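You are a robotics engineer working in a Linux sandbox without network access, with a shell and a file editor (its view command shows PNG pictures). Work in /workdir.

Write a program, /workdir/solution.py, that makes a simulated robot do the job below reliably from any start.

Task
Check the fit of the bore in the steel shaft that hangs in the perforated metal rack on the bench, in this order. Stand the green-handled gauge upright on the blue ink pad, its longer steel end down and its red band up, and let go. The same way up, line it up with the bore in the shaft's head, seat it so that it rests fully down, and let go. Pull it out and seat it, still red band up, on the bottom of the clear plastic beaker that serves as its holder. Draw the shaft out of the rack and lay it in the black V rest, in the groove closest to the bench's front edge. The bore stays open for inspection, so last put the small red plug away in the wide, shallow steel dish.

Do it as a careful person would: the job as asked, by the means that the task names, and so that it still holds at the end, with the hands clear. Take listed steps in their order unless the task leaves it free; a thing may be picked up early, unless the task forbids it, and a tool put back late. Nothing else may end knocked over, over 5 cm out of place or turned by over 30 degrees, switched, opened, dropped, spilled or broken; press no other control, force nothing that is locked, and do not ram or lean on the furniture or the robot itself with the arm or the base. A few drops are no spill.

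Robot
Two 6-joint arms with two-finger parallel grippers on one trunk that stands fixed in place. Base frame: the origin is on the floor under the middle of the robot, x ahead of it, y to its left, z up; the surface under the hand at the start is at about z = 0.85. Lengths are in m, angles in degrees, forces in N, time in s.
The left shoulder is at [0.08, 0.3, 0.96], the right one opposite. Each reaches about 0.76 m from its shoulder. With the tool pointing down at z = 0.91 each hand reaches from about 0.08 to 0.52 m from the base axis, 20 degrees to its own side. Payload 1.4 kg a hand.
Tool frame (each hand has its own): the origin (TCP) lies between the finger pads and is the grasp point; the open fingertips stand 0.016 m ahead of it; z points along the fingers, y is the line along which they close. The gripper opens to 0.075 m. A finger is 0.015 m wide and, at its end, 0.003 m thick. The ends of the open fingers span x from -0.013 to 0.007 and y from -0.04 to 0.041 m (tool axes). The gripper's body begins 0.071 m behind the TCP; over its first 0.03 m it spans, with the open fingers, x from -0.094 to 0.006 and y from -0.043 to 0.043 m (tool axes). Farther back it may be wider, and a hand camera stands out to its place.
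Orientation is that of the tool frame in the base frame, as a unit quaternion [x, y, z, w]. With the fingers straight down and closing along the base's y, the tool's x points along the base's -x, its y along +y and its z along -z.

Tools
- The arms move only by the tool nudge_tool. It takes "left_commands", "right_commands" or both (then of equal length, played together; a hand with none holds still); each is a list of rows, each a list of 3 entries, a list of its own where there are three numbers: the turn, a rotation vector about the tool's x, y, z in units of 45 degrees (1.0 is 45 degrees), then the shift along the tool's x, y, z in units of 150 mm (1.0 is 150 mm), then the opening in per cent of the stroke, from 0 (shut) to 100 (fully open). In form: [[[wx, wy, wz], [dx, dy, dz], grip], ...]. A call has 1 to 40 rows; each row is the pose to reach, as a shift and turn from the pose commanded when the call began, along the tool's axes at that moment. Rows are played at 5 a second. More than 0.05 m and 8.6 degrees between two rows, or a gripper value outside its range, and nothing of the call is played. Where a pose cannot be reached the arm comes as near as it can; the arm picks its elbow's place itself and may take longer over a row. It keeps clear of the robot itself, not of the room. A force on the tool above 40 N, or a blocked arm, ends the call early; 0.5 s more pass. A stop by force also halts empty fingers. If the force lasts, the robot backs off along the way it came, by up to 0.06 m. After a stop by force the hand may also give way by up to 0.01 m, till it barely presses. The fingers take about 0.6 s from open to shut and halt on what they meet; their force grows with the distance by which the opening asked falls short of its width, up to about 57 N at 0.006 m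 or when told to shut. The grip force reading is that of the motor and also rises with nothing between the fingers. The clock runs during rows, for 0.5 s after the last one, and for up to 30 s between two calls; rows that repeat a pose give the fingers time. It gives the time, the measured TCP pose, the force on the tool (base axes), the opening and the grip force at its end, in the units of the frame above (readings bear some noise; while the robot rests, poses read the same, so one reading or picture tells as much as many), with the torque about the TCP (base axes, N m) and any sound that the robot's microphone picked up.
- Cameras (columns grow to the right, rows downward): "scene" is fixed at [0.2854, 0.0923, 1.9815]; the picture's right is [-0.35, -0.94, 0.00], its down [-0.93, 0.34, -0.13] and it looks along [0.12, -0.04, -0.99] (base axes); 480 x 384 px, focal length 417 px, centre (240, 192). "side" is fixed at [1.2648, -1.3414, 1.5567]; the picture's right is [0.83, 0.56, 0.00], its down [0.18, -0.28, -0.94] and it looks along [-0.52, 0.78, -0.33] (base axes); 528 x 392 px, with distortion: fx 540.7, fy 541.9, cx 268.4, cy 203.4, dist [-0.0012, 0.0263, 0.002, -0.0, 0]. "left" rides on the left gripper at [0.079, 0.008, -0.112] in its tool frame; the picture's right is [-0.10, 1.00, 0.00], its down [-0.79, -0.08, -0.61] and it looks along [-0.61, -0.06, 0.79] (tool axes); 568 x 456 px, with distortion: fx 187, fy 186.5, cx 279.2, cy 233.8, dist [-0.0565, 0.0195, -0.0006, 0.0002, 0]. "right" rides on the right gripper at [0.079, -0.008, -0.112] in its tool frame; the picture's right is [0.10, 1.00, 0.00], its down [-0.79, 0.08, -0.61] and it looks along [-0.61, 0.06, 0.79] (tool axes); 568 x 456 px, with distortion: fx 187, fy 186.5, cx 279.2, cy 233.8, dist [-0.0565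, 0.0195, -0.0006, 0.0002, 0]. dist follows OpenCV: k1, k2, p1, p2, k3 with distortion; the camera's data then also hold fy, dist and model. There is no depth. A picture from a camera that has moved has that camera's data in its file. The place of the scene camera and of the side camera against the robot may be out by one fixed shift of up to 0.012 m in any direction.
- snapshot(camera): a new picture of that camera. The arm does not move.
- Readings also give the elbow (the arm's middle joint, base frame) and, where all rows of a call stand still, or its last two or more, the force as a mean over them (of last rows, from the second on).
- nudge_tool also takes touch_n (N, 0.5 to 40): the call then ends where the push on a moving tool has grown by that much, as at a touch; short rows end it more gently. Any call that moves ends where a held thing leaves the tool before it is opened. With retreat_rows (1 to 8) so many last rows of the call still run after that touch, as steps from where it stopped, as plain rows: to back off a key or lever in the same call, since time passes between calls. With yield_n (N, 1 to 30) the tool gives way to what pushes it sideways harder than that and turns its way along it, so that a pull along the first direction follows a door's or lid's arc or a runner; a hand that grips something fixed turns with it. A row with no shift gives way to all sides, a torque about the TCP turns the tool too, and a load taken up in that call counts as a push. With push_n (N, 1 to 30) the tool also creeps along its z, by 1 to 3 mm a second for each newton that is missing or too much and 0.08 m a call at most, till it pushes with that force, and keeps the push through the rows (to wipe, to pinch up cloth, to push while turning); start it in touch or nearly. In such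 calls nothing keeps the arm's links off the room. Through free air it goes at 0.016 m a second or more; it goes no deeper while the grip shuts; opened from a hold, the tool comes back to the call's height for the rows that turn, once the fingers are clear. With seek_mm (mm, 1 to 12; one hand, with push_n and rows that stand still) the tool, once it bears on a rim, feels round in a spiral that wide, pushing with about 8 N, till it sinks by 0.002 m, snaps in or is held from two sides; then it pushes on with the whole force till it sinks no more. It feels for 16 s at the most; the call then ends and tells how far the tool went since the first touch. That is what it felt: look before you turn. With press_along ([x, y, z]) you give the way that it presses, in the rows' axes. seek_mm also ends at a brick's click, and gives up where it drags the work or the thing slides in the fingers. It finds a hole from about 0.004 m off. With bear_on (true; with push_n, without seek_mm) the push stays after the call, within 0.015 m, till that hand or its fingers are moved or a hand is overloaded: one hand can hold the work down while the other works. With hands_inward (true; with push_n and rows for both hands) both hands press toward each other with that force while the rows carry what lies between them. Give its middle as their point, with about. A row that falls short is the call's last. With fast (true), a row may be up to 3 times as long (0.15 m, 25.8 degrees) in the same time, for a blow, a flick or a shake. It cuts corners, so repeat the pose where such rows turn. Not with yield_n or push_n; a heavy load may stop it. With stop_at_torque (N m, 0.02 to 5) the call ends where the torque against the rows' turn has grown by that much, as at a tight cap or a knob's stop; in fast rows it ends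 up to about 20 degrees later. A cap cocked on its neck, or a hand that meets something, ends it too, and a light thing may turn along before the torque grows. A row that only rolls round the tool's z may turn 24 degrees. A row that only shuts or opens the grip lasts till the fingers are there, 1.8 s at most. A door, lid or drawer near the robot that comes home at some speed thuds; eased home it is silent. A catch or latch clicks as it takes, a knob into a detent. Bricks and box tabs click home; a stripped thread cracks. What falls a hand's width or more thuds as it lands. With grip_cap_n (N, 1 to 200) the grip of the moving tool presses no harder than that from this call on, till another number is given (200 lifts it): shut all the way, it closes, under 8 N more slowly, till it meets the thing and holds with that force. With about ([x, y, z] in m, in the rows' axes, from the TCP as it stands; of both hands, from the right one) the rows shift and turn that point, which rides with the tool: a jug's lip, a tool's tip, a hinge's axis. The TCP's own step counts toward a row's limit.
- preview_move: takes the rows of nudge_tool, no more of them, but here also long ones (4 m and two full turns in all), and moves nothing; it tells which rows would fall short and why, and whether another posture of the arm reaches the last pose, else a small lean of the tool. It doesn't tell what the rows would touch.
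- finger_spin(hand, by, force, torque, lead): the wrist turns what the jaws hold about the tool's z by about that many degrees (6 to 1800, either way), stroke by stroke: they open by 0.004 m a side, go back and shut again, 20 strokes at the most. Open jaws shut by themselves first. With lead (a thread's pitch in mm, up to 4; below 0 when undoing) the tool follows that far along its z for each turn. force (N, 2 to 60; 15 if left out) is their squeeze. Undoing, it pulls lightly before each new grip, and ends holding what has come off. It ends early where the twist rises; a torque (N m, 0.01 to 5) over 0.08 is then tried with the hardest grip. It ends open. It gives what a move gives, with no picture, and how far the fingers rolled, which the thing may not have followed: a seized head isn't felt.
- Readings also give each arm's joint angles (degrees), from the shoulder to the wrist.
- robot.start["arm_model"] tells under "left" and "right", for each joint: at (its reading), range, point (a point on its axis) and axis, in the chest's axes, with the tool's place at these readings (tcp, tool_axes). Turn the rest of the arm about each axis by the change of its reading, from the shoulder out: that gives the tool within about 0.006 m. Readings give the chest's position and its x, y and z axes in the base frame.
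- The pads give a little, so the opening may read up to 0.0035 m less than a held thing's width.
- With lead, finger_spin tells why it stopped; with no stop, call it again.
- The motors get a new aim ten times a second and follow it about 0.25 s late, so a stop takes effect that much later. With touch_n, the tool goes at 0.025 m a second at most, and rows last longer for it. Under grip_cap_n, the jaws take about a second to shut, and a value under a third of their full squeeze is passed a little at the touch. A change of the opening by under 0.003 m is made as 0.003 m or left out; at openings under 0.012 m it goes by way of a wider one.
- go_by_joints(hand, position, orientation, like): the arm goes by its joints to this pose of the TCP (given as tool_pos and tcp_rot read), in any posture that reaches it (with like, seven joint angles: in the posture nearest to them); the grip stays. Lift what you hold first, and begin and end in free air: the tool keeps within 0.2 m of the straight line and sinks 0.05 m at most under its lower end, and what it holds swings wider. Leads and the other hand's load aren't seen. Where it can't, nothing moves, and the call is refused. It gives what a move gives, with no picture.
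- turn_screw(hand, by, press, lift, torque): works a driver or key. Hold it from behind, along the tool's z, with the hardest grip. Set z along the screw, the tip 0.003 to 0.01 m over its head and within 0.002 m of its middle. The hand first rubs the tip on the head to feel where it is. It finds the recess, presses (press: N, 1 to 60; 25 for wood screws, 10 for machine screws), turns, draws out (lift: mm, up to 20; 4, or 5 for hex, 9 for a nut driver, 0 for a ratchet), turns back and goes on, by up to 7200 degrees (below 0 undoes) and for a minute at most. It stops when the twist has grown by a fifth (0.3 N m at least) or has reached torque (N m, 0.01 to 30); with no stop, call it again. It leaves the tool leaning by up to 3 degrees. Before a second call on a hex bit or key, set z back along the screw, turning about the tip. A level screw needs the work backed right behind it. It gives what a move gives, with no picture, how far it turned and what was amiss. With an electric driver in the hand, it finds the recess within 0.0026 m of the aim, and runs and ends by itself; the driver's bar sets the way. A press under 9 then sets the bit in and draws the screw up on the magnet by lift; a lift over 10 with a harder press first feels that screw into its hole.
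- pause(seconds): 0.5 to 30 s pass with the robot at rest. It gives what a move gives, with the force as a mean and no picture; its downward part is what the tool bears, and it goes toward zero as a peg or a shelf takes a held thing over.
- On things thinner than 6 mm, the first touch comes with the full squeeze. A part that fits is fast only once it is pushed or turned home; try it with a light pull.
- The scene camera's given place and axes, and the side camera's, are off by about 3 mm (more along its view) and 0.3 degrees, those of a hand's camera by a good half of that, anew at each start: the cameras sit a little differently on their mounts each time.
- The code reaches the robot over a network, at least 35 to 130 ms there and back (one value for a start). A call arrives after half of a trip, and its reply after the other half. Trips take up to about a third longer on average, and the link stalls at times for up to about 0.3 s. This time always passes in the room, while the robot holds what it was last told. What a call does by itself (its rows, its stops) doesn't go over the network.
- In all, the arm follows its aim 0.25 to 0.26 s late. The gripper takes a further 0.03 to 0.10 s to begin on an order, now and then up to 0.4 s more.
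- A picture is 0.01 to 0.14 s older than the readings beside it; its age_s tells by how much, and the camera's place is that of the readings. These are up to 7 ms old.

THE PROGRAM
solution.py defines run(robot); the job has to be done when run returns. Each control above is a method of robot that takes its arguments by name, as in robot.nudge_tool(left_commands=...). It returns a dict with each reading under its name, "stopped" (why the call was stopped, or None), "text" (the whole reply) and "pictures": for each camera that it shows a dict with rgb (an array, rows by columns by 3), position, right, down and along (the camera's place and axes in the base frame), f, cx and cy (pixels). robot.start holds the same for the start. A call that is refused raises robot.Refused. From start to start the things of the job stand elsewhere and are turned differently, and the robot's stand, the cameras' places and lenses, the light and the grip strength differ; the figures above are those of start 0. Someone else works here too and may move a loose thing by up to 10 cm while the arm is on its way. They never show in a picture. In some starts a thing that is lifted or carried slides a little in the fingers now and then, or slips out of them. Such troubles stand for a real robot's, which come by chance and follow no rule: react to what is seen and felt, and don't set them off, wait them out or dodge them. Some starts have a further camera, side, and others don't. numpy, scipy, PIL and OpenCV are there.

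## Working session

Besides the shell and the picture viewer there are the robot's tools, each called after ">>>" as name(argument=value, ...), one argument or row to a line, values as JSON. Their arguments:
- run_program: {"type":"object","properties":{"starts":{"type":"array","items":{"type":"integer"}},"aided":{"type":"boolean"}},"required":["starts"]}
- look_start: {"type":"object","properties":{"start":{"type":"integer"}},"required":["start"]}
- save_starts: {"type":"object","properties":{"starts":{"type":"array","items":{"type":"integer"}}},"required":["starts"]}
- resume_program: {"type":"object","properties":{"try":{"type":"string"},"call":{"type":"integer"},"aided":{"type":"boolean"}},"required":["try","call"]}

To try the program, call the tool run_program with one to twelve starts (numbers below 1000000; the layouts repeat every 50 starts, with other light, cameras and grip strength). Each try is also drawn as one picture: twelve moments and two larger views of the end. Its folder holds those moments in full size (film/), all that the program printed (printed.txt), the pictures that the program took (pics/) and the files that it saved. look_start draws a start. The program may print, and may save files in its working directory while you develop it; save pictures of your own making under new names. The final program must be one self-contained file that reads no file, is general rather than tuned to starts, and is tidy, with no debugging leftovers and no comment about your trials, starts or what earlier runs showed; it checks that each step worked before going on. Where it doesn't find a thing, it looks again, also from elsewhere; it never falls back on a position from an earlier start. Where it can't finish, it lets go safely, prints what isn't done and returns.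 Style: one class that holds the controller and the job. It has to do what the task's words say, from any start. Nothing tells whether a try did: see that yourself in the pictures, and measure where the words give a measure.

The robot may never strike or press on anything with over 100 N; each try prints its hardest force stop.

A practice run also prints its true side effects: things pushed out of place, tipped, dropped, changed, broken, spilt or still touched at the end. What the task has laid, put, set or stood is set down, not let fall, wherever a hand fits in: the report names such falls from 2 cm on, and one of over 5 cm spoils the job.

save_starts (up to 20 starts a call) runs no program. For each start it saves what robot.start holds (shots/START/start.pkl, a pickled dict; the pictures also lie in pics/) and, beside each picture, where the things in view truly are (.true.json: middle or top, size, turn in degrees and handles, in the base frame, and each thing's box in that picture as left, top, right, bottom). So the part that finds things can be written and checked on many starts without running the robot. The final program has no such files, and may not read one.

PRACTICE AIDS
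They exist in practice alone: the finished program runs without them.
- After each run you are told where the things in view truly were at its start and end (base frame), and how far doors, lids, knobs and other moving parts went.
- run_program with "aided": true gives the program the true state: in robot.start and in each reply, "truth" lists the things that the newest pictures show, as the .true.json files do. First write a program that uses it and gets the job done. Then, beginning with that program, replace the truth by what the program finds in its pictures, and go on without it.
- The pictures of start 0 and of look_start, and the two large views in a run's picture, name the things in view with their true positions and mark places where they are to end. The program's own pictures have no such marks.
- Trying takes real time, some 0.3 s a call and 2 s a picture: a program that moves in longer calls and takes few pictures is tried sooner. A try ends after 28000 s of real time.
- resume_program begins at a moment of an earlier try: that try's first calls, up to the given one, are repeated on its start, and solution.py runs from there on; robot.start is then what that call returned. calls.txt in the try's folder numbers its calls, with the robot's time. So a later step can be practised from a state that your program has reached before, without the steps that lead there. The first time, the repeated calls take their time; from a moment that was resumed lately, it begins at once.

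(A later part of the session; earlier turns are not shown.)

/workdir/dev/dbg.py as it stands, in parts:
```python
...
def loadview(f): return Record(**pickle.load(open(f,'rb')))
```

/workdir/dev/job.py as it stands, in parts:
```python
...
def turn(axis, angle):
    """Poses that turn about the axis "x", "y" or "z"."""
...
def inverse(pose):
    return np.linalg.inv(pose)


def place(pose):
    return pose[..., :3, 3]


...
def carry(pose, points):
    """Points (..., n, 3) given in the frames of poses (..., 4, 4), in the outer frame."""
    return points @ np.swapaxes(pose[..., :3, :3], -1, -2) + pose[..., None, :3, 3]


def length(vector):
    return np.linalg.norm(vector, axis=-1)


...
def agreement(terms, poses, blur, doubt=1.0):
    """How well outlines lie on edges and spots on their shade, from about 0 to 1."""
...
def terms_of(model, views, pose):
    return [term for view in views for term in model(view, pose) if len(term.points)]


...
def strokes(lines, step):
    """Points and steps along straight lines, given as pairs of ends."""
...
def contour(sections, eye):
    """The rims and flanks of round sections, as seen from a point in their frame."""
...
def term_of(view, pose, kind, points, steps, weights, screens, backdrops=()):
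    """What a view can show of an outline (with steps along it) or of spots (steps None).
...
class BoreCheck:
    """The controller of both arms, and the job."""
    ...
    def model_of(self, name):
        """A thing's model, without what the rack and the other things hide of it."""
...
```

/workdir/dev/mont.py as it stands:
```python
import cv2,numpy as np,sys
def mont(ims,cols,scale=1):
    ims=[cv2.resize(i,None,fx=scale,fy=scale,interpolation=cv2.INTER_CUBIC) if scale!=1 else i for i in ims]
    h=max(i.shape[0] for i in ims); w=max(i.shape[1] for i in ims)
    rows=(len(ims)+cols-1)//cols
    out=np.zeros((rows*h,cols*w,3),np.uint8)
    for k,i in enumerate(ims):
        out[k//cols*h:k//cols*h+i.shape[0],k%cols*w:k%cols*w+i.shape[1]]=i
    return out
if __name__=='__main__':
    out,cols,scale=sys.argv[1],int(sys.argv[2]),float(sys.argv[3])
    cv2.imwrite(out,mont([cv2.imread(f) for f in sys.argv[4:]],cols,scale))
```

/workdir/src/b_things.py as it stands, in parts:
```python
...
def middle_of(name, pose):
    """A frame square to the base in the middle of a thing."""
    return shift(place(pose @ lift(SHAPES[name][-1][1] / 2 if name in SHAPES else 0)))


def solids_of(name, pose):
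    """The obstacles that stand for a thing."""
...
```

```bash
cd /workdir; cat src/g_job.py; cat dev/dbg.py; cat dev/drive_full.py
```

```text
    # Handling things.

    def spun(self, stance):
        """The present grip, spun about the thing's axis to face as the stance does."""
        grip = self.arms[stance.hand].load.grip
        spin = np.arctan2(*stance.hold[1::-1, 1]) - np.arctan2(*grip[1::-1, 1])
        return turn("z", spin) @ grip

    def measure_load(self, hand, views):
        """Finds how the thing really sits in the fingers, where it may have slid."""
        load, quality = self.arms[hand].load, 0.0
        for spread in (0, 0, 0, 5, 3, 4), (1, 5, 1, 5, 2, 4), (2, 15, 2, 15, 4, 12):
            quality = self.track(load.name, views, spread, self.tool(hand), 1.15 * quality) or quality
        if not quality:
            raise Setback(f"the {load.name} isn't seen in the {hand} hand")
        load.grip, load.width = inverse(self.things[load.name]) @ self.tool(hand), self.gap(hand)

    def slide(self, hand, way):
        """Takes a load out of its seat (way 1) or into it (-1), and tells how far short it ends.

        Each stride starts from where the tool has got to.  Where the load sticks, the push grows
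        by some newtons; in a snug fit it is also rocked about its foot, wider and wider, and goes
        on at the lean that has set it free.
        """
        arm = self.arms[hand]
        poses, snug = arm.way_out.poses[::way], arm.way_out.kind == "bore"
        poses = np.vstack([between(first, last, 40) for first, last in zip(poses, poses[1:])])
        marks = way * poses[:, 2, 3]
        done = farthest = way * self.tool(hand)[2, 3]
        foot = shift(place(inverse(arm.load.grip)))
        closing = np.array([0, 1, 0, 0, 0, 0])
        across = np.r_[np.cross(closing[:3], arm.load.grip[2, :3]), 0, 0, 0]
        lean, stuck, push = np.zeros(6), 0, 1.0 * snug
        while marks[-1] - done > 0.003 and stuck < (44 if snug else 5 + 2 * way):
            rock = snug * 0.18 * DEG * (stuck % 22) * (np.cos(stuck) * closing
                                                       + 0.6 * np.sin(stuck) * across)
            stride = min(np.searchsorted(marks, done + (0.004 if snug else 0.02)), len(poses) - 1)
            goal = poses[stride] @ foot @ twist(lean + rock) @ inverse(foot)
            arm.aim = self.read_joints(hand)
            self.move({hand: [self.joints_for(hand, goal)]},
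                      {hand: WEIGHTS[arm.load.name][0] + way * push}, hops=True)
            done = way * self.tool(hand)[2, 3]
            if done > farthest + 0.002:
                lean, stuck, push = lean + rock, 0, max(0.6 * push, snug)
            else:
                stuck, push = stuck + 1, min(push + (0.3 if snug else 0.9), 5.5)
            farthest = max(farthest, done)
        return marks[-1] - done

    def enter_bore(self, hand, grip):
        """Dips the gauge's end aslant into the bore, draws it against the wall and rights it."""
        arm, mouth = self.arms[hand], self.things["shaft"] @ lift(BORE_MOUTH[1][0])
        bearing = np.arctan2(*(place(arm.foot) - place(mouth))[1::-1])
        toward = shift(place(mouth)) @ turn("z", bearing)
        corners = [toward @ shift([x, 0, z]) @ turn("y", lean * DEG) @ inverse(toward) @ mouth @ grip
                   for x, z, lean in BORE_ENTRY]
        self.glide(hand, corners[0])
        self.settle(hand, 0.001, 0.003)
        for first, last in zip(corners, corners[1:]):
            self.move({hand: self.joints_for(hand, between(first, last, 7))},
                      {hand: WEIGHTS["gauge"][0] - 1.2 * (last is not corners[1])})

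    def let_go(self, hand, gap):
        """Opens the fingers and draws them back."""
        arm = self.arms[hand]
        arm.load = arm.way_out = None
        self.open_to(hand, min(gap, STROKE))
        back = self.pose_at(hand, arm.aim) @ lift(-BACK_OFF * np.linspace(1, 0, 5))
        self.glide(hand, back[np.argmax(slack(self.joints_for(hand, back)) > 0)], 0.06)

    def grasp(self, name, stance):
        """Goes to a thing, looks at it again from there, and shuts the fingers on it."""
        hand, arm, kind = stance.hand, self.arms[stance.hand], stance.site.kind
        before, arm.opening = self.things[name], stance.gap
        spin = np.arctan2(*(inverse(before) @ stance.site.path[0])[1::-1, 0])
        hold = turn("z", spin) @ stance.hold
        self.travel(hand, before @ hold @ lift(-BACK_OFF))
        self.settle(hand)
        lying = abs(before[2, 2]) < 0.5
        spread = {"air": (3, 3, 0, 5, 5, 4), "beaker": (3, 3, 0, 5, 5, 1)}.get(
            kind, (0, 0, 4 * lying, 5, 5, 1))
        if not self.track(name, [self.look(hand)], spread):
            raise Setback(f"the {name} isn't where it was")
        self.glide(hand, [self.things[name] @ hold @ lift(-0.02), self.things[name] @ hold], 0.04)
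        self.settle(hand, 0.002, 0.003, 2)
        self.open_to(hand, 0.0)
        if abs(self.gap(hand) - stance.width) > 0.006:
            raise Setback(f"the fingers missed the {name}")
        pose = inverse(self.tool(hand)) @ self.things[name]
        pose[1, 3] = 0
        arm.load = Record(name=name, grip=inverse(pose), width=stance.width, lean=stance.lean,
                          source=stance.site)
        arm.centre = pose @ lift(WEIGHTS[name][1])

    def take(self, name, stance):
        """Takes a thing from where it rests and lifts it clear."""
        hand, arm = stance.hand, self.arms[stance.hand]
        self.park(OTHER[hand])
        self.grasp(name, stance)
        path = stance.site.path
        arm.way_out = Record(poses=path @ inverse(path[0]) @ self.tool(hand), kind=stance.site.kind)
        self.bear({hand: WEIGHTS[name][0]})
        self.seats[name] = None
        self.draw_out(hand)

    def draw_out(self, hand):
        """Lifts a load out of its seat; one that sticks is let down again."""
        arm = self.arms[hand]
        name = arm.load.name
        if self.slide(hand, 1) > 0.008:
            self.slide(hand, -1)
            self.bear({hand: 0.0})
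            self.let_go(hand, self.gap(hand) + 0.03)
            raise Setback(f"the {name} doesn't come free")
        arm.way_out = None
        self.bear({hand: WEIGHTS[name][0]}, 2)

    def hand_over(self, name, giving, taking):
        """Passes a thing from one hand to the other."""
        giver, taker = giving.hand, taking.hand
        self.travel(giver, giving.site.path[0] @ self.spun(giving))
        self.settle(giver)
        self.things[name] = self.tool(giver) @ inverse(self.arms[giver].load.grip)
        self.grasp(name, taking)
        self.arms[taker].load.source = self.arms[giver].load.source
        self.bear({giver: 0.0, taker: min(WEIGHTS[name][0], LIGHT_LOAD)})
        self.let_go(giver, giving.gap)
        self.park(giver)
        self.bear({taker: WEIGHTS[name][0]}, 2)

    def bore_views(self, hand, point):
        """Pictures of a point over the shaft from different sides, each fixed on the shaft."""
        views = [self.look(hand)]
        for _ in range(2):
            across = np.cross(place(views[-1].pose) - point, [0, 0, 1])
            views += self.watch(OTHER[hand], point, (15, 25), across)
        self.park(OTHER[hand])
        views = [view for view in views if self.anchor(view, "shaft")]
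        if len(views) < 2:
            raise Setback("the shaft's head isn't seen")
        return views

    def line_up(self, name, stance):
        """Brings a held thing over its seat, and in line with it by what the pictures show."""
        hand, kind, bearer = stance.hand, stance.site.kind, stance.site.bearer
        self.park(OTHER[hand])
        above = lift(np.array([0.02, 0.01, 0.0])) @ stance.site.path[-1] @ self.spun(stance)
        self.travel(hand, above[np.argmax(slack(self.joints_for(hand, above)) > 0)])
        for _ in range(3):
            self.settle(hand)
            if kind == "bore":
                views = self.bore_views(hand, place(stance.site.path[-1]))
            else:
                views = [self.look(hand), self.look("scene")]
            if bearer not in (None, "shaft"):
                self.confirm(bearer, views, (0, 0, 2 * (kind == "pad"), 4, 4, 0))
                stance.site = self.target(kind)
            self.measure_load(hand, views)
            top, pose = stance.site.path[-1], self.things[name]
            self.glide(hand, lift(0.004) @ top @ self.spun(stance))
            if (length((place(pose) - place(top))[:2]) < 0.008
                    and axis_of(pose) @ axis_of(top) > np.cos(4 * DEG)):
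                break
        self.settle(hand, 0.001, 0.006)

    def set_down(self, name, stance):
        """Lowers a thing till its seat bears it, lets go, and looks whether it rests there."""
        hand, arm, kind = stance.hand, self.arms[stance.hand], stance.site.kind
        arm.way_out = Record(poses=stance.site.path @ self.spun(stance), kind=kind)
        if kind == "bore":
            self.enter_bore(hand, self.spun(stance))
        if self.slide(hand, -1) > 0.01:
            raise Setback(f"the {name} doesn't go down")
        self.bear({hand: -1.0})
        self.bear({hand: 0.0})
        self.things[name], self.seats[name] = stance.site.path[0], kind
        self.done |= {kind} & {step[1] for step in self.steps_left()[:1]}
        self.let_go(hand, stance.gap)
        views = [self.look(hand), self.look("scene")]
        self.confirm(name, views, (0, 0, 0, 4, 4, 3))
        if self.seat_of(name) != kind:
            raise Setback(f"the {name} doesn't rest in its place")
        self.things[name][2, 3] = stance.site.path[0][2, 3]

    def advance(self, name, stances):
        """Does the next part of a plan."""
        if not stances:
            raise Setback(f"no grip serves to move the {name}")
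        if not self.holder(name):
            self.take(name, stances[0])
        elif len(stances) == 4:
            self.hand_over(name, *stances[1:3])
        else:
            self.line_up(name, stances[1])
            self.set_down(name, stances[1])

    def bring(self, name, kind):
        """Brings a thing to a seat; where no grip serves both ends, it is put down on the way."""
        for thing in {name, SEATS[kind].bearer} & self.unseen:
            raise Setback(f"the {thing} isn't seen")
        for _ in range(7):
            cost, stances = self.plan(name, [self.target(kind)])
            detour = DETOUR_COST + self.least_cost(name, self.target(kind))
            if cost > detour:
                further, aside = self.plan_aside(name)
                stances = aside if further + detour < cost else stances
            self.advance(name, stances)
            if self.seats[name] == kind:
                return
        raise Setback(f"the {name} doesn't get to its place")

    # The job.

    def recover(self):
        """Takes stock of what the hands hold, and gets both out of the cameras' way."""
        for hand in sorted(HANDS, key=lambda hand: self.arms[hand].weight):
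            arm, other = self.arms[hand], self.arms[OTHER[hand]]
            if other.load and self.gap(OTHER[hand]) > EMPTY_GAP:
                arm.load = None
            elif arm.load and self.gap(hand) < EMPTY_GAP:
                self.things[arm.load.name], arm.load = arm.load.source.path[0], None
        for hand, arm in self.arms.items():
            arm.weight = min(WEIGHTS[arm.load.name][0], arm.weight) if arm.load else 0.0
            self.adopt_pose(hand)
            self.hop(hand, arm.command)
        for hand, arm in self.arms.items():
            room = self.clearance(hand, arm.aim, self.gap(hand), self.obstacles(), other="laden")
            if not arm.load and (room < 0.02 or arm.opening == 0):
                self.let_go(hand, max(self.gap(hand) + 0.02, arm.opening))
        for hand in sorted(HANDS, key=lambda hand: bool(self.arms[hand].load)):
            arm = self.arms[hand]
            if not arm.load:
                self.park(hand)
                continue
            self.bear({hand: WEIGHTS[arm.load.name][0]}, 3)
            if arm.way_out is not None:
                self.draw_out(hand)
            stance = self.cheapest(hand, [air_site(arm.load.name, [x, y * HANDS[hand], 1.08])
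                                          for x in (0.36, 0.42, 0.48) for y in (0.6, 0.66)])
            if stance:
                self.travel(hand, stance.site.path[0] @ self.spun(stance))

    def steps_left(self):
        return [step for step in STEPS if step[1] not in self.done]

    def work(self):
        """Does the steps in their order, and looks the bench over before, after and in trouble."""
        for attempt in range(ROUNDS):
            try:
                if attempt == 0:
                    self.wake()
                self.recover()
                self.survey()
                if not self.steps_left() and not self.unseen & set(HOLDS):
                    print("All steps are done.")
                    return
                for name, kind, _ in self.steps_left():
                    self.bring(name, kind)
            except Setback as setback:
                print(f"Setback: {setback}.")
        self.give_up()

    def give_up(self):
        """Sets down what the hands hold, clears the bench and tells what isn't done."""
        for _ in range(3):
            try:
                self.recover()
                for name in filter(self.holder, HOLDS):
                    while self.holder(name):
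                        self.advance(name, self.plan_aside(name)[1])
                    self.recover()
                break
            except Setback as setback:
                print(f"Setback: {setback}.")
        for _, _, words in self.steps_left():
            print(f"Not done: {words}.")
        for name in self.unseen & set(HOLDS):
            print(f"Not seen at the end: the {name}.")
import sys,time,pickle
sys.path.insert(0,'/workdir/dev')
import job
from job import *
from cam import truth
np.set_printoptions(precision=4,suppress=True,linewidth=200)
def mm(v): return (np.asarray(v)*1e3).round(1)
def dg(v): return (np.asarray(v)/DEG).round(2)
class Dbg(BoreCheck):
    def __init__(s,robot,log=True):
        if log: sys.stdout=open('log.txt','w',buffering=1)
        s.n=0; s.T={}; s.t0=time.time(); s.ncall=0; s.data=[]; s.verbose=True
        if 'truth' in robot.start: s.T.update(truth(robot.start['truth']))
        super().__init__(robot)
    def call(s,control,**k):
        t=time.time(); s.ncall+=1
        try: o=super().call(control,**k)
        except Setback as e:
            if 'refused' in str(e): s.ncall-=1
            print('   #%d !!'%s.ncall,control,e); raise
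        if o.get('truth'): s.T.update(truth(o['truth']))
        if s.verbose:
            s.data.append((s.ncall,control,{h:(solve_joints(inverse(a.foot)@a.command),s.read_joints(h),s.readings[h+'_ft_force'],s.readings[h+'_ft_torque'],a.aim,a.weight,a.load and a.load.name,place(a.centre)) for h,a in s.arms.items()}))
            if s.ncall%10==0: pickle.dump(s.data,open('data.pkl','wb'))
        if control!='snapshot' and s.verbose:
            for h in HANDS:
                if h+'_commands' in k or k.get('hand')==h:
                    a=s.arms[h]; q=s.read_joints(h)
                    print('   #%d t%.1f %s n%d'%(s.ncall,o['time'],h[0],len(k.get(h+'_commands',[]))),'at',mm(place(s.tool(h))),'miss',mm(place(links(q)[-1])-place(links(a.aim)[-1])),'dq',dg(q-a.aim).round(1),'gap %.1f w%.1f'%(1e3*s.gap(h),a.weight),s.held(h))
        return o
    def held(s,h):
        l=s.arms[h].load; t=l and s.T.get(TN[l.name])
        return '' if not t else 'T%s/%s'%(mm(t['c']+s.bore0).astype(int),t.get('tilt'))
    def mark(s,what,args):
        d={k:v for k,v in vars(s).items() if k not in('robot','readings','data')}
        pickle.dump((d,what,args),open('s%03d_%s.pkl'%(s.ncall,what),'wb'))
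    def restore(s,run,n,what):
        import glob
        d,what,args=pickle.load(open(glob.glob('/workdir/runs/%s/s%03d_%s.pkl'%(run,n,what))[0],'rb')); vars(s).update(d); return args
    def look(s,camera):
        v=super().look(camera); s.keep(v); return v
    def keep(s,v):
        v.n=s.n; d=dict(vars(v)); d['fields']={}; d['T']=dict(s.T); d['holes']=s.holes; d['things']=pickle.loads(pickle.dumps(s.things)); d['read']={k:x for k,x in s.readings.items() if k not in('pictures','truth','text')}
        d['tools']={h:s.tool(h) for h in HANDS}; d['loads']={h:s.arms[h].load for h in HANDS}
        pickle.dump(d,open('v%03d_%s.pkl'%(s.n,v.camera),'wb')); print('   #%d look'%s.ncall,s.n,v.camera); s.n+=1
    def sight(s,v):
        p0=v.pose; ok=super().sight(v); e=s.arms[v.camera].error
        d=untwist(inverse(p0)@v.pose); r=untwist(inverse(s.camera_pose(v,e))@v.pose)
        print('   sight',ok,'change',dg(d[:3]),mm(d[3:]),'resid',dg(r[:3]),mm(r[3:]),'err',dg(e[:6]),mm(e[6:9]),dg(e[9:12]),mm(e[12:]))
        if ok:
            f='v%03d_%s.pkl'%(v.n,v.camera); x=pickle.load(open(f,'rb')); x['pose0']=x['pose']; x['pose']=v.pose; pickle.dump(x,open(f,'wb'))
        return ok
    def rel(s,name):
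        t=s.T.get(TN[name]); 
        if t is None or 'bore0' not in vars(s): return ''
        p=s.things[name]; c=place(p@lift(MID.get(name,0))); e=c-t['c']-s.bore0
        if name in('pad','beaker','dish','rest'): e[2]=0
        return 'err %s tilt %.1f true %s'%(mm(e),np.arccos(np.clip(p[2,2],-1,1))/DEG,t.get('tilt'))
    def track(s,name,views,spread,pivot=None,least=0):
        p0=s.things[name]; ok=super().track(name,views,spread,pivot,least)
        if least and not ok: print('   no better %.2f'%LAST[1]); return ok
        d=untwist(inverse(p0)@s.things[name]); p=s.things[name]
        print(' track',name,[v.n for v in views],bool(ok),'q %.2f'%LAST[1],'moved',mm(place(p)-place(p0)),dg(d[:2]),s.rel(name))
        pickle.dump((name,[v.n for v in views],p0,LAST[0],dict(s.things)),open('t%03d_%s.pkl'%(views[-1].n,name),'wb')); return ok
    def locate(s,name,views):
        if 'bore0' not in vars(s) and 'bore' in s.T: s.bore0=np.r_[(s.holes[2]-s.T['bore']['c'])[:2],0]
        t=time.time(); QS.clear(); p,ok=super().locate(name,views); old=dict(s.things)
        if p is not None: s.things[name]=p; print(' locate',name,ok,mm(place(p)).round(),s.rel(name),s.seat_of(name),'q',np.sort(QS)[::-1][:4].round(2),'n',len(QS),'%.0fs'%(time.time()-t))
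        s.things=old; return p,ok
    def plan(s,name,target):
        t=time.time(); c,P=super().plan(name,target); print('PLAN',name,target[0].kind if target else '-','c%.1f'%c,' | '.join(desc(s,x) for x in P if x) if P else None,'%.1fs'%(time.time()-t)); return c,P
for m in ['bring','grasp','take','hand_over','line_up','set_down','draw_out','look_closer','recover','survey']:
    def wrap(m):
        def f(s,*a,**k):
            if m in('bring','take','hand_over','line_up','set_down','recover'): s.mark(m,a)
            print('  >',m,*[x for x in a if isinstance(x,(str,dict))]); return getattr(BoreCheck,m)(s,*a,**k)
        return f
    setattr(Dbg,m,wrap(m))
TN={'gauge':'green plug gauge','plug':'red bore plug','pad':'ink pad_top','beaker':'plastic beaker','dish':'steel parts dish','rest':'black V rest front groove_top','shaft':'steel shaft'}
MID={'gauge':0.0685,'shaft':0.09,'plug':0.017}
QS=[]; LAST=[None,0]; _fit=job.fit
def _lfit(*a,**k):
    r=_fit(*a,**k); LAST[:]=r; QS.append(r[1]); return r
job.fit=_lfit
def desc(J,st):
    p=st.site.path[0]@st.hold; q=J.joints_for(st.hand,p); pitch=np.arcsin(-p[2,2])
    return '%s:%s g%3.0f l%4.0f p%3.0f q5%4.0f q6%4.0f'%(st.hand[0],st.site.kind,1e3*st.hold[2,3],st.lean/DEG,pitch/DEG,q[4]/DEG,q[5]/DEG)
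def loadview(f): return Record(**pickle.load(open(f,'rb')))
import sys,os; sys.path.insert(0,'/workdir/dev')
from dbg import *
import traceback
def run(robot):
    job.ROUNDS=5
    J=Dbg(robot)
    try: J.work()
    except Exception: print(traceback.format_exc())
    print('END real %.0f'%(time.time()-J.t0))
```

```bash
cd /workdir; sed -n 285,361p src/c_vision.py; sed -n 1,32p src/d_motion.py; cat dev/lg dev/ls_ dev/show.py dev/tshow.py; ls dev
```

```text
        for kind, chosen in OUTLINES[name].items():
            backdrops = [own[index] for index in chosen] if kind in ("red", "green") else []
            terms.append(term_of(view, pose, kind, *contour([SHAPES[name][k] for k in chosen], eye),
                                 1, screens + own, backdrops))
        return terms
    return model


def rest_lines(eye):
    """The outline of the V rest's two rows of blocks: the near foot and the far grooves."""
    lines = []
    for y, height in REST_ROWS:
        near = np.sign(eye[1] - y) * BLOCK_THICKNESS / 2
        lines.append([(-0.029, y + near, 0.004), (2 * GROOVE_PITCH + 0.029, y + near, 0.004)])
        for x, side in zip(*combinations(np.arange(3) * GROOVE_PITCH, (-1, 1))):
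            lines.append([(x, y - near, height - GROOVE_DEPTH),
                          (x + side * GROOVE_DEPTH, y - near, height)])
    return lines


def find_rack(view):
    """The middles of the rack's holes as the fixed camera sees them, and how clear they are."""
    step = 0.0025
    xs, ys = np.arange(0.4, 1.25, step), np.arange(-0.6, 0.7, step)
    centres = np.c_[(*combinations(xs, ys), np.full(len(xs) * len(ys), RACK_TOP))]
    rim, steps = circles([(0, HOLE_RADIUS)], 12)
    term = Record(view=view, kind="all", points=rim, directions=steps * 100, weights=1.0)
    shown = sample(view.free, project(view, centres)[:, None], cv2.INTER_NEAREST)[:, 0]
    merit = ((agreement([term], shift(centres), 0.8, 2.0) - 0.15) * shown).reshape(len(xs), -1)
    grid = np.c_[tuple(combinations(*map(range, RACK_GRID)))] * HOLE_PITCH
    cells = np.rint(grid / step).astype(int)
    rows, columns = merit.shape - cells.max(0)
    total = sum(merit[i:i + rows, j:j + columns] for i, j in cells)
    i, j = np.unravel_index(total.argmax(), total.shape)
    return np.c_[grid + [xs[i], ys[j]], np.full(len(grid), RACK_TOP)], total.max()


def sight_rack(view, holes, pivot, spread):
    """The camera's pose at which the rack fits a view, and how well it fits."""
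    model, blurs = rack_model(holes), (5, 3, 2, 1, 0.6)
    motion, _ = max((fit(model, [view], np.eye(4), shift(pivot), spread, blurs, seed)
                     for seed in range(4)), key=lambda found: found[1])
    pose = inverse(motion) @ view.pose
    moved = Record(**{**vars(view), "pose": pose})
    motion, quality = fit(model, [moved], np.eye(4), shift(pivot), spread / 2)
    return inverse(motion) @ pose, quality


def resting(x, y, yaw, posture, level=BENCH):
    """The poses of a thing that rests in a posture with its middle over x, y."""
    return shift(np.stack(np.broadcast_arrays(x, y, level), -1)) @ turn("z", yaw) @ posture


def scour(name, views, posture, level, count=4):
    """The poses at which a thing most likely rests in a posture on a level."""
    turned = name == "pad" or abs(posture[2, 2]) < 0.5
    step, yaws = (0.01, np.arange(0, 360, 20) * DEG) if turned else (0.005, [0])
    x, y, yaw = combinations(*(np.arange(low, high, step) for low, high in WORK_AREA.T), yaws)
    poses, merit = resting(x, y, yaw, posture, level), 0.0
    if name in SPOTS:
        terms = [Record(kind=kind, points=np.array(spots)[:, :3], directions=None,
                        weights=np.array(spots)[:, 3]) for kind, spots in SPOTS[name].items()]
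    else:
        points, steps = contour(SHAPES[name], place(inverse(posture) @ shift([0, 1e-3, 1])))
        chosen = np.abs(steps @ posture[2, :3]) < 0.5 * length(steps)
        chosen = np.flatnonzero(chosen)[::chosen.sum() // 40]
        terms = [Record(kind=next(iter(OUTLINES[name])), points=points[chosen], weights=1.0,
                        directions=(steps / length(steps)[:, None])[chosen])]
    for view in views[:1] if name == "shaft" else views:
        shown = [Record(view=view, **vars(term)) for term in terms]
        merit += np.maximum(agreement(shown, poses, 1.2, 4.0), 0) ** 2
    found = []
    for _ in range(count):
        best = merit.argmax()
        found.append(poses[best])
        merit[np.hypot(x - x[best], y - y[best]) < 0.02] = 0
    return found


class Setback(Exception):
    """A step went wrong; the job looks at the bench again and takes it up afresh."""


class BoreCheck:
    """The controller of both arms, and the job."""

    def __init__(self, robot):
        self.robot = robot
        self.readings = robot.start
        self.random = np.random.default_rng(0)
        self.holes = None
        self.scene_fix = np.eye(4)
        self.things = {}
        self.seats = {}
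        self.unseen = set()
        self.done = set()
        self.arms = {}
        chest = np.array(robot.start["chest position"])
        for hand, side in HANDS.items():
            self.arms[hand] = Record(
                foot=shift(chest + [0.06, 0.3 * side, 0]), error=ERROR_MEAN.copy(), sightings=[],
                bias=np.zeros(6), drag=np.zeros(6), weight=0.0, centre=np.eye(4), opening=STROKE,
                load=None, way_out=None)
            self.adopt_pose(hand)

    # Where the arms are.

    def read_pose(self, hand):
        """The tool's pose as the motors tell it."""
#!/bin/bash
# lg RUN 'from-regex' [n] : moves thinned
sed -n "/$2/,\$p" /workdir/runs/$1/log.txt | grep -v "^  File\|^    [a-z~^]\|^   #[0-9]* look\|^ *[~^]*$" | sed 's/  */ /g; s/\[ /[/g; s/ \]/]/g; s/ dq \[[^]]*\]//' | cut -c1-170 | head -${3:-80}
#!/bin/bash
# ls_ RUN : summary without moves
for r in "$@"; do for d in /workdir/runs/$r*; do echo "#### $(basename $d) $(grep -o '#[0-9]* t[0-9.]*' $d/log.txt | tail -1)"; grep -a "${PAT:-^PLAN\|^Setback\|^All\|^Not\| track\| locate\|Error\|!!}" $d/log.txt | sed 's/  */ /g; s/\[ /[/g; s/ \]/]/g' | cut -c1-${W:-150}; done; done
import sys; sys.path.insert(0,'/workdir/dev')
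from dbg import *
from mont import mont
def save(f,rgb): cv2.imwrite(f,np.ascontiguousarray(rgb[...,::-1]))
def canvas(v,s=1.5,mask=False):
    im=v.rgb.copy()
    if mask: im[v.free==0]=im[v.free==0]*0.6+np.array([90,0,0])
    return cv2.resize(im,None,fx=s,fy=s,interpolation=cv2.INTER_CUBIC)
def dots(im,uv,s,col=(0,255,0),r=0.7):
    for p in np.reshape(uv,(-1,2)):
        if abs(p).max()<3000: cv2.circle(im,tuple(np.int32(((p+0.5)*s-0.5)*8)),int(r*8),col,-1,cv2.LINE_AA,3)
def finish(im,v,s,txt='',crop=(0,330,60,500)):
    if v.camera in HANDS: im=np.ascontiguousarray(im[int(crop[0]*s):int(crop[1]*s),int(crop[2]*s):int(crop[3]*s)][::-1,::-1])
    cv2.putText(im,'%s %s %s'%(getattr(v,'n',''),v.camera,txt),(5,20),0,0.6,(255,255,0),2); return im
if __name__=='__main__':
    run,cols,s=sys.argv[1],int(sys.argv[2]),float(sys.argv[3]); import glob; ims=[]
    for n in sys.argv[4:]:
        v=loadview(glob.glob('/workdir/runs/%s*/v%03d_*.pkl'%(run,int(n)))[0]); ims.append(finish(canvas(v,s),v,s))
    save('/workdir/v/a.png',mont(ims,cols))
def plane(v,o,u,w,ur,wr,res=0.0004,grid=0.02):
    U,V=np.meshgrid(np.arange(ur[0],ur[1],res),np.arange(wr[1],wr[0],-res))
    uv=project(v,np.array(o)+U[...,None]*np.array(u)+V[...,None]*np.array(w)); im=cv2.remap(v.rgb,uv,None,cv2.INTER_CUBIC)
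    for g in np.arange(np.ceil(ur[0]/grid)*grid,ur[1],grid):
        x=int(round((g-ur[0])/res)); im[::6,min(x,im.shape[1]-1)]=(255,255,0); cv2.putText(im,'%d'%round(g*1e3),(x+2,12),0,0.4,(255,0,255),1)
    for g in np.arange(np.ceil(wr[0]/grid)*grid,wr[1],grid):
        y=int(round((wr[1]-g)/res)); im[min(y,im.shape[0]-1),::6]=(255,255,0); cv2.putText(im,'%d'%round(g*1e3),(2,y-2),0,0.4,(255,0,255),1)
    return im
from show import *
import glob
def tview(run,specs,s=2.2,half=105):
    ims=[]
    for sp in specs:
        f=glob.glob('/workdir/runs/%s/t%03d_%s*.pkl'%(run,int(sp.split(':')[0]),(sp+':').split(':')[1]))[0]
        name,ns,p0,p1,things=pickle.load(open(f,'rb'))
        for n in ns:
            v=loadview(glob.glob('/workdir/runs/%s/v%03d_*.pkl'%(run,n))[0])
            class R: start=v.read
            J=BoreCheck(R); J.holes=v.holes; J.things=things; model=J.model_of(name); k=s*(2.5 if v.camera=='scene' else 1)
            im=canvas(v,k)
            for t in terms_of(model,[v],p1): dots(im,trace(t,p1[None])[0],k,(0,255,0) if t.directions is not None else (255,255,0),0.7)
            c=project(v,place(p1@lift(MID.get(name,0.02)))[None])[0]; c=np.clip(c,half*s/k,np.array(v.rgb.shape[1::-1])-half*s/k)
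            im=cv2.getRectSubPix(im,(int(2*half*s),)*2,tuple(float(a) for a in c*k)); im=im if v.camera=='scene' else np.ascontiguousarray(im[::-1,::-1])
            cv2.putText(im,'%d %s %s'%(n,v.camera,name),(5,20),0,0.6,(255,255,0),2); ims.append(im)
    return ims
if __name__=='__main__':
    ims=[]
    for a in sys.argv[2:]:
        run,sp=a.split('/'); ims+=tview(run,sp.split(','))
    save('/workdir/v/a.png',mont(ims,int(sys.argv[1])))
__pycache__
build.py
cam.py
crop.py
dbg.py
drive_full.py
e1.py
e2.py
e3.py
e4.py
ed.py
fit.py
job.py
kin.py
lg
lib.py
ls_
meas.py
mont.py
rackfit.py
sheet.py
show.py
sum_plan.py
t_28.py
t_47.py
t_bore.py
t_bore2.py
t_bore3.py
t_bore4.py
t_bore5.py
t_dim.py
t_find.py
t_g.py
t_k.py
t_lag.py
t_pad.py
t_plan.py
t_prof.py
t_prof2.py
t_prof3.py
t_rack.py
t_rest.py
t_scene.py
t_watch.py
table.py
tshow.py
zs
```

```bash
cd /workdir; grep -n "track shaft\|locate shaft\|look_closer\|Setback\|set_down\|look [0-9]" runs/032_start38/log.txt | tail -60 | cut -c1-170 | sed 's/  */ /g'; ls runs/032_start38/t*shaft*
```

```text
454: #333 look 48 left
456: track shaft [48] False q 0.23 moved [0. 0. 0.] [-0. 0.] err [-0.6 -0.2 0.5] tilt 90.0 true 90
466: #338 look 49 left
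479: #347 look 50 left
480: #348 look 51 scene
488: > set_down plug
496: #359 look 52 left
497: #360 look 53 scene
504: #364 look 54 scene
507: #367 look 55 left
511: #370 look 56 left
515: #373 look 57 left
520: #377 look 58 right
524: #380 look 59 right
528: #383 look 60 right
535: locate shaft False [774. 164. 857.] err [ 59.9 558.8 -15.1] tilt 79.6 true 90 bench q [0.29 0.21 0.21 0.2 ] n 10 9s
538: > look_closer shaft
541: #387 look 61 right
543: track shaft [61] False q 0.18 moved [0. 0. 0.] [0. 0.] err [-2.3 -6.6 0.5] tilt 90.0 true 90
546: #391 look 62 left
548: track shaft [62] False q 0.22 moved [0. 0. 0.] [0. 0.] err [-2.3 -6.6 0.5] tilt 90.0 true 90
549: > look_closer shaft
552: #395 look 63 left
554: track shaft [63] False q 0.00 moved [0. 0. 0.] [-0. -0.] err [ 59.9 558.8 -15.1] tilt 79.6 true 90
559: #399 look 64 scene
562: #402 look 65 left
566: #405 look 66 left
570: #408 look 67 left
575: #412 look 68 right
579: #415 look 69 right
586: locate shaft False [750. 104. 858.] err [ 40.5 410.4 60. ] tilt 0.0 true 90 rack q [0.22 0.22 0.21 0.17] n 10 8s
589: > look_closer shaft
592: #419 look 70 right
594: track shaft [70] False q 0.18 moved [0. 0. 0.] [0. 0.] err [-2.3 -6.6 0.5] tilt 90.0 true 90
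597: #423 look 71 left
599: track shaft [71] False q 0.21 moved [0. 0. 0.] [0. 0.] err [-2.3 -6.6 0.5] tilt 90.0 true 90
600: > look_closer shaft
603: #427 look 72 left
605: track shaft [72] False q 0.09 moved [0. 0. 0.] [0. 0.] err [ 40.5 410.4 60. ] tilt 0.0 true 90
608: #431 look 73 right
610: track shaft [73] False q 0.08 moved [0. 0. 0.] [0. 0.] err [ 40.5 410.4 60. ] tilt 0.0 true 90
615: #435 look 74 scene
618: #438 look 75 left
622: #441 look 76 left
626: #444 look 77 left
630: #447 look 78 left
635: #451 look 79 right
639: #454 look 80 right
643: #457 look 81 right
650: locate shaft False [ 708. -217. 888.] err [-1.6 -0.4 0.5] tilt 90.0 true 90 rest q [0.21 0.2 0.19 0.19] n 10 9s
653: > look_closer rest
656: #461 look 82 right
659: > look_closer shaft
662: #465 look 83 right
664: track shaft [83] False q 0.17 moved [0. 0. 0.] [0. 0.] err [-2.3 -6.6 0.5] tilt 90.0 true 90
665: > look_closer shaft
668: #469 look 84 right
670: track shaft [84] False q 0.17 moved [0. 0. 0.] [ 0. -0.] err [-1.6 -0.4 0.5] tilt 90.0 true 90
673: #473 look 85 left
675: track shaft [85] False q 0.12 moved [0. 0. 0.] [ 0. -0.] err [-1.6 -0.4 0.5] tilt 90.0 true 90
runs/032_start38/t016_shaft.pkl
runs/032_start38/t017_shaft.pkl
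runs/032_start38/t018_shaft.pkl
runs/032_start38/t027_shaft.pkl
runs/032_start38/t028_shaft.pkl
runs/032_start38/t030_shaft.pkl
runs/032_start38/t032_shaft.pkl
runs/032_start38/t034_shaft.pkl
runs/032_start38/t035_shaft.pkl
runs/032_start38/t036_shaft.pkl
runs/032_start38/t045_shaft.pkl
runs/032_start38/t046_shaft.pkl
runs/032_start38/t047_shaft.pkl
runs/032_start38/t048_shaft.pkl
runs/032_start38/t061_shaft.pkl
runs/032_start38/t062_shaft.pkl
runs/032_start38/t063_shaft.pkl
runs/032_start38/t070_shaft.pkl
runs/032_start38/t071_shaft.pkl
runs/032_start38/t072_shaft.pkl
runs/032_start38/t073_shaft.pkl
runs/032_start38/t083_shaft.pkl
runs/032_start38/t084_shaft.pkl
runs/032_start38/t085_shaft.pkl
```

```bash
cd /workdir/dev; export OMP_NUM_THREADS=1; python tshow.py 3 032_start38/46:shaft,47:shaft,48:shaft,61:shaft,62:shaft
```

```text
(no output)
```

View /workdir/v/a.png

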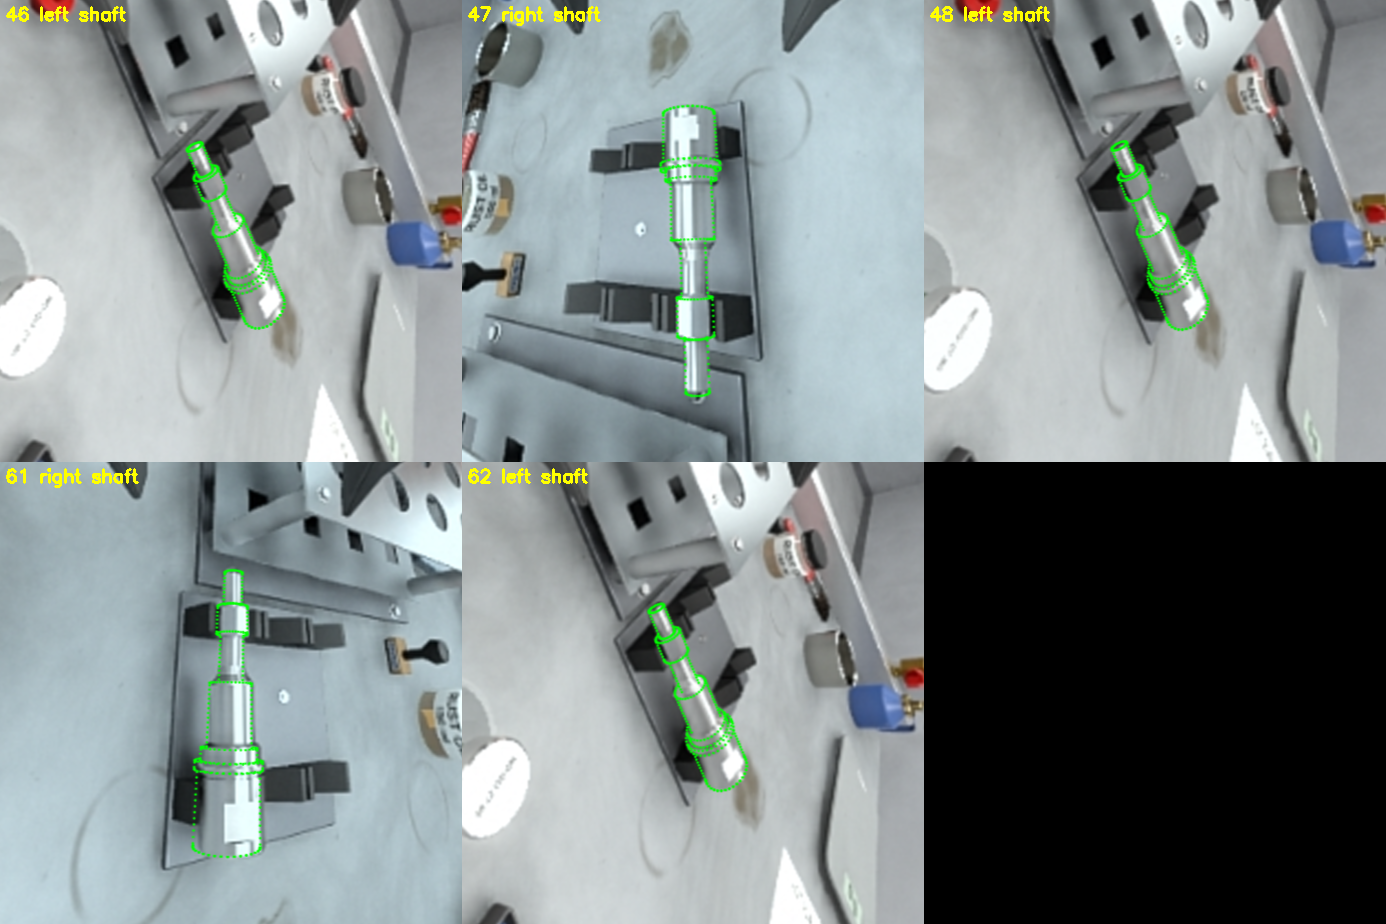

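```bash
cd /workdir/dev; cat t_prof3.py; ls ../runs | tail -30 | tr '\n' ' '; du -sh ../runs; free -m
```

```text
from t_prof2 import *
for a in CASES:
    if a[1]<27: continue
    v,J,p=load(*a); up=p[2,2]>0.999
    if up: continue
    tool=v.tools[v.camera]; out=[]
    for sp in (0,0,0,5,3,4),(1,5,1,5,2,4),(2,15,2,15,4,12):
        P,q=job.fit(J.model_of('shaft'),[v],p,tool,np.multiply(sp,SPREAD_UNITS)); out.append('%.2f %s tilt %.1f'%(q,mm(place(P@lift(.09))-place(p@lift(.09))).round(),np.arccos(P[2,2])/DEG))
    print(a,v.T['steel shaft']['tilt'],' | '.join(out))
013_start3 014_start0 014_start21 015_start21 016_start21 017_start21 018_start21 019_start21 020_start21 021_start21 022_start21 023_start21 024_start21 025_start0 025_start3 026_start3 027_start3 028_start3 029_start3 030_start3 031_start0 031_start12 031_start3 031_start5 032_start12 032_start20 032_start38 032_start47 032_start5 032_start7 1.7G	../runs
               total        used        free      shared  buff/cache   available
Mem:            3984         360        3189          13         659        3624
Swap:              0           0           0
```

```bash
cd /workdir/dev; export OMP_NUM_THREADS=1; cat > t_lie.py <<'E'
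from show import *
import glob,itertools
def views(run):
    out=[]
    for f in sorted(glob.glob('/workdir/runs/%s/v*.pkl'%run)):
        out.append(loadview(f))
    return out
def mk(v,things):
    class R: start=v.read
    J=BoreCheck(R); J.holes=v.holes; J.things=dict(things); return J
def parts(J,v,p):
    eye=place(inverse(p)@v.pose); own=solids_of('shaft',p)
    low,high=J.holes.min(0)-RACK_MARGIN,J.holes.max(0)+RACK_MARGIN
    sc=[box((low[0],low[1],0),high)]
    pts,st=contour(SHAPES['shaft'],eye); fl=np.abs(st[:,2])>0.5*length(st)
    a=np.arctan2(eye[1],eye[0]); lines=[carry(turn('z',a+d*DEG),np.array([(r0,0,b),(r1,0,t)])) for b,t,r0,r1 in SHAPES['shaft'] for d in (-50,-25,0,25,50) if t-b>0.01]
    ip,ist=strokes(lines,0.003)
    ends=(~fl)&((pts[:,2]<0.001)|(pts[:,2]>0.179))
    out=[]
    for P,S,o in (pts[fl],st[fl],own),(pts[ends],st[ends],own),(pts[~fl&~ends],st[~fl&~ends],own),(ip,ist,own):
        t=term_of(v,p,'all',P,S,1,sc+o); out.append((agreement([t],p[None],1,1e-3)[0] if len(t.points) else 0,t.weights.sum()))
    return out
if __name__=='__main__':
  for run in sys.argv[1:]:
    V=views(run); rest=V[-1].things['rest']; seat=rest@SEATS['rest'].pose; rows={0:[],1:[]}
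    for v in V:
        if v.holes is None or 'steel shaft' not in v.T: continue
        t=v.T['steel shaft']
        if any(l and l.name=='shaft' for l in v.loads.values()): continue
        pos=int(t['tilt']>80)
        J=mk(v,{'rest':rest})
        if sum(x.weights.sum() for x in terms_of(J.model_of('shaft'),[v],seat))<15: continue
        if len([r for r in rows[pos] if r[1]==v.camera])>=3: continue
        p,q=job.fit(J.model_of('shaft'),[v],seat,middle_of('shaft',seat),np.multiply((0,0,3,4,4,1),SPREAD_UNITS))
        rows[pos].append((v.n,v.camera,q,parts(J,v,p)))
    for pos in (1,0):
        for n,c,q,pp in rows[pos]: print(run[4:],'POS' if pos else 'neg',n,c[0],'q %.2f'%q,' '.join('%5.2f/%-3.0f'%x for x in pp))
E
python t_lie.py 032_start38 032_start5 032_start7 032_start20
```

```text
start38 POS 33 r q 0.29  0.43/83   0.59/12   0.19/132  0.31/208
start38 POS 34 s q 0.03  0.36/27   0.00/0   -0.15/47   0.32/69 
start38 POS 35 r q 0.18  0.37/62   0.32/2    0.02/72   0.27/149
start38 POS 36 l q 0.22  0.47/39   0.12/4    0.10/69   0.37/97 
start38 POS 37 s q 0.05  0.36/30   0.00/0   -0.14/51   0.34/71 
start38 POS 39 l q 0.28  0.25/31   0.45/7    0.28/125  0.23/77 
start38 POS 44 r q 0.39  0.50/47   0.35/3    0.13/15   0.38/120
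start38 POS 46 l q 0.22  0.45/38   0.16/4    0.11/68   0.36/96 
start38 POS 51 s q 0.07  0.34/30   0.00/0   -0.09/51   0.38/73 
start38 neg 1 s q 0.09 -0.01/29   0.00/0    0.15/51  -0.14/68 
start38 neg 3 l q 0.28  0.07/26   0.00/0    0.33/133 -0.01/71 
start38 neg 6 r q 0.18 -0.00/66   0.13/3    0.30/97  -0.03/155
start38 neg 8 r q 0.17 -0.04/64   0.49/8    0.31/86  -0.09/151
start38 neg 9 r q 0.04  0.03/43   0.27/5    0.04/85   0.08/106
start38 neg 11 s q 0.09 -0.03/29   0.00/0    0.16/50  -0.16/68 
start38 neg 13 s q 0.09 -0.03/29   0.00/0    0.16/50  -0.14/68 
start5 POS 34 r q 0.32  0.48/87   0.20/11   0.22/123  0.37/216
start5 POS 35 s q 0.02  0.31/24   0.29/5   -0.21/37   0.33/69 
start5 POS 36 r q 0.18  0.44/83   0.22/5   -0.07/81   0.37/203
start5 POS 37 l q 0.06  0.14/29   0.02/4    0.03/62   0.23/71 
start5 POS 38 s q 0.08  0.38/33   0.42/5   -0.18/45   0.32/78 
start5 POS 40 l q 0.17  0.14/28   0.00/0    0.18/152 -0.03/75 
start5 POS 42 l q 0.05  0.10/9   -0.32/1    0.06/38   0.13/22 
start5 POS 44 r q 0.33  0.48/87   0.19/3    0.06/40   0.28/208
start5 POS 51 s q 0.08  0.38/33   0.41/5   -0.18/45   0.31/78 
start5 neg 1 s q 0.16 -0.07/33   0.55/5    0.31/44  -0.19/78 
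start5 neg 3 l q 0.17 -0.02/8    0.00/0    0.23/36  -0.09/11 
start5 neg 5 r q 0.33  0.03/6    0.55/15   0.00/0   -0.06/14 
start5 neg 7 r q 0.13  0.01/101  0.03/3    0.31/70  -0.02/234
start5 neg 8 r q 0.07  0.16/51   0.01/5    0.03/101  0.13/129
start5 neg 9 s q 0.16 -0.07/33   0.58/5    0.30/44  -0.19/78 
start5 neg 10 l q 0.15  0.00/23   0.00/0    0.18/154 -0.17/63 
start5 neg 16 s q 0.17 -0.07/33   0.56/5    0.31/44  -0.19/78 
start5 neg 30 l q 0.18  0.13/12   0.08/7    0.19/168 -0.23/36 
start7 POS 33 r q 0.34  0.49/83   0.50/12   0.24/132  0.38/209
start7 POS 36 l q 0.16  0.25/21   0.06/8    0.16/42   0.28/44 
start7 POS 37 s q 0.12  0.39/37   0.09/4   -0.07/50   0.39/89 
start7 POS 38 l q 0.26  0.35/15  -0.02/2    0.26/37   0.30/43 
start7 POS 39 s q 0.12  0.38/37   0.10/4   -0.06/50   0.40/89 
start7 POS 40 s q 0.12  0.38/37   0.11/4   -0.07/50   0.40/89 
start7 POS 42 l q 0.21  0.01/17  -0.06/8    0.26/139 -0.13/66 
start7 POS 45 r q 0.39  0.79/6    0.33/16   0.00/0    0.23/13 
start7 POS 47 r q 0.20  0.39/62   0.38/17   0.03/63   0.45/148
start7 neg 1 s q 0.10 -0.11/37   0.46/3    0.24/50  -0.14/89 
start7 neg 6 r q 0.28  0.02/44   0.15/10   0.64/37  -0.08/105
start7 neg 8 r q 0.22 -0.03/95   0.33/12   0.43/102 -0.06/225
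start7 neg 9 r q 0.07  0.19/52   0.02/5    0.02/99   0.11/132
start7 neg 11 s q 0.09 -0.12/37   0.46/3    0.23/50  -0.14/89 
start7 neg 13 s q 0.09 -0.11/37   0.47/3    0.23/50  -0.13/90 
start7 neg 27 l q -0.02 -0.07/37   0.25/10  -0.03/134  0.02/92 
start20 POS 59 r q 0.35  0.51/83   0.33/12   0.26/131  0.36/206
start20 POS 60 s q 0.10  0.33/14   0.02/1   -0.11/13   0.35/36 
start20 POS 61 l q 0.27  0.41/17   0.00/0    0.24/38   0.31/44 
start20 POS 63 s q 0.06  0.31/23   0.04/1   -0.08/40   0.34/58 
start20 POS 65 s q 0.06  0.31/23   0.10/1   -0.08/40   0.33/58 
start20 POS 68 l q 0.34  0.29/27   0.49/1    0.35/180  0.10/76 
start20 POS 69 l q 0.19  0.44/12   0.15/2    0.09/20   0.32/26 
start20 POS 72 r q 0.17  0.35/62   0.43/17  -0.02/64   0.33/150
start20 POS 73 r q 0.15  0.42/58   0.39/5   -0.08/70   0.41/138
start20 neg 1 s q -0.00 -0.16/22   0.00/0    0.08/39  -0.16/54 
start20 neg 5 l q 0.04  0.20/3    0.00/0    0.02/19  -0.13/7  
start20 neg 6 r q 0.42  0.08/38   0.30/6    0.75/45  -0.07/97 
start20 neg 8 r q 0.11 -0.00/74   0.42/19   0.11/70  -0.07/176
start20 neg 9 r q 0.05  0.09/51   0.18/6    0.03/107  0.10/127
start20 neg 10 s q -0.03 -0.15/23   0.00/0    0.04/39  -0.16/55 
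start20 neg 13 l q 0.03 -0.07/16  -0.07/2    0.08/32  -0.21/39 
start20 neg 19 l q -0.10  0.26/3    0.00/0   -0.14/30   0.21/9  
start20 neg 20 s q -0.03 -0.19/22   0.00/0    0.06/39  -0.15/54 
```

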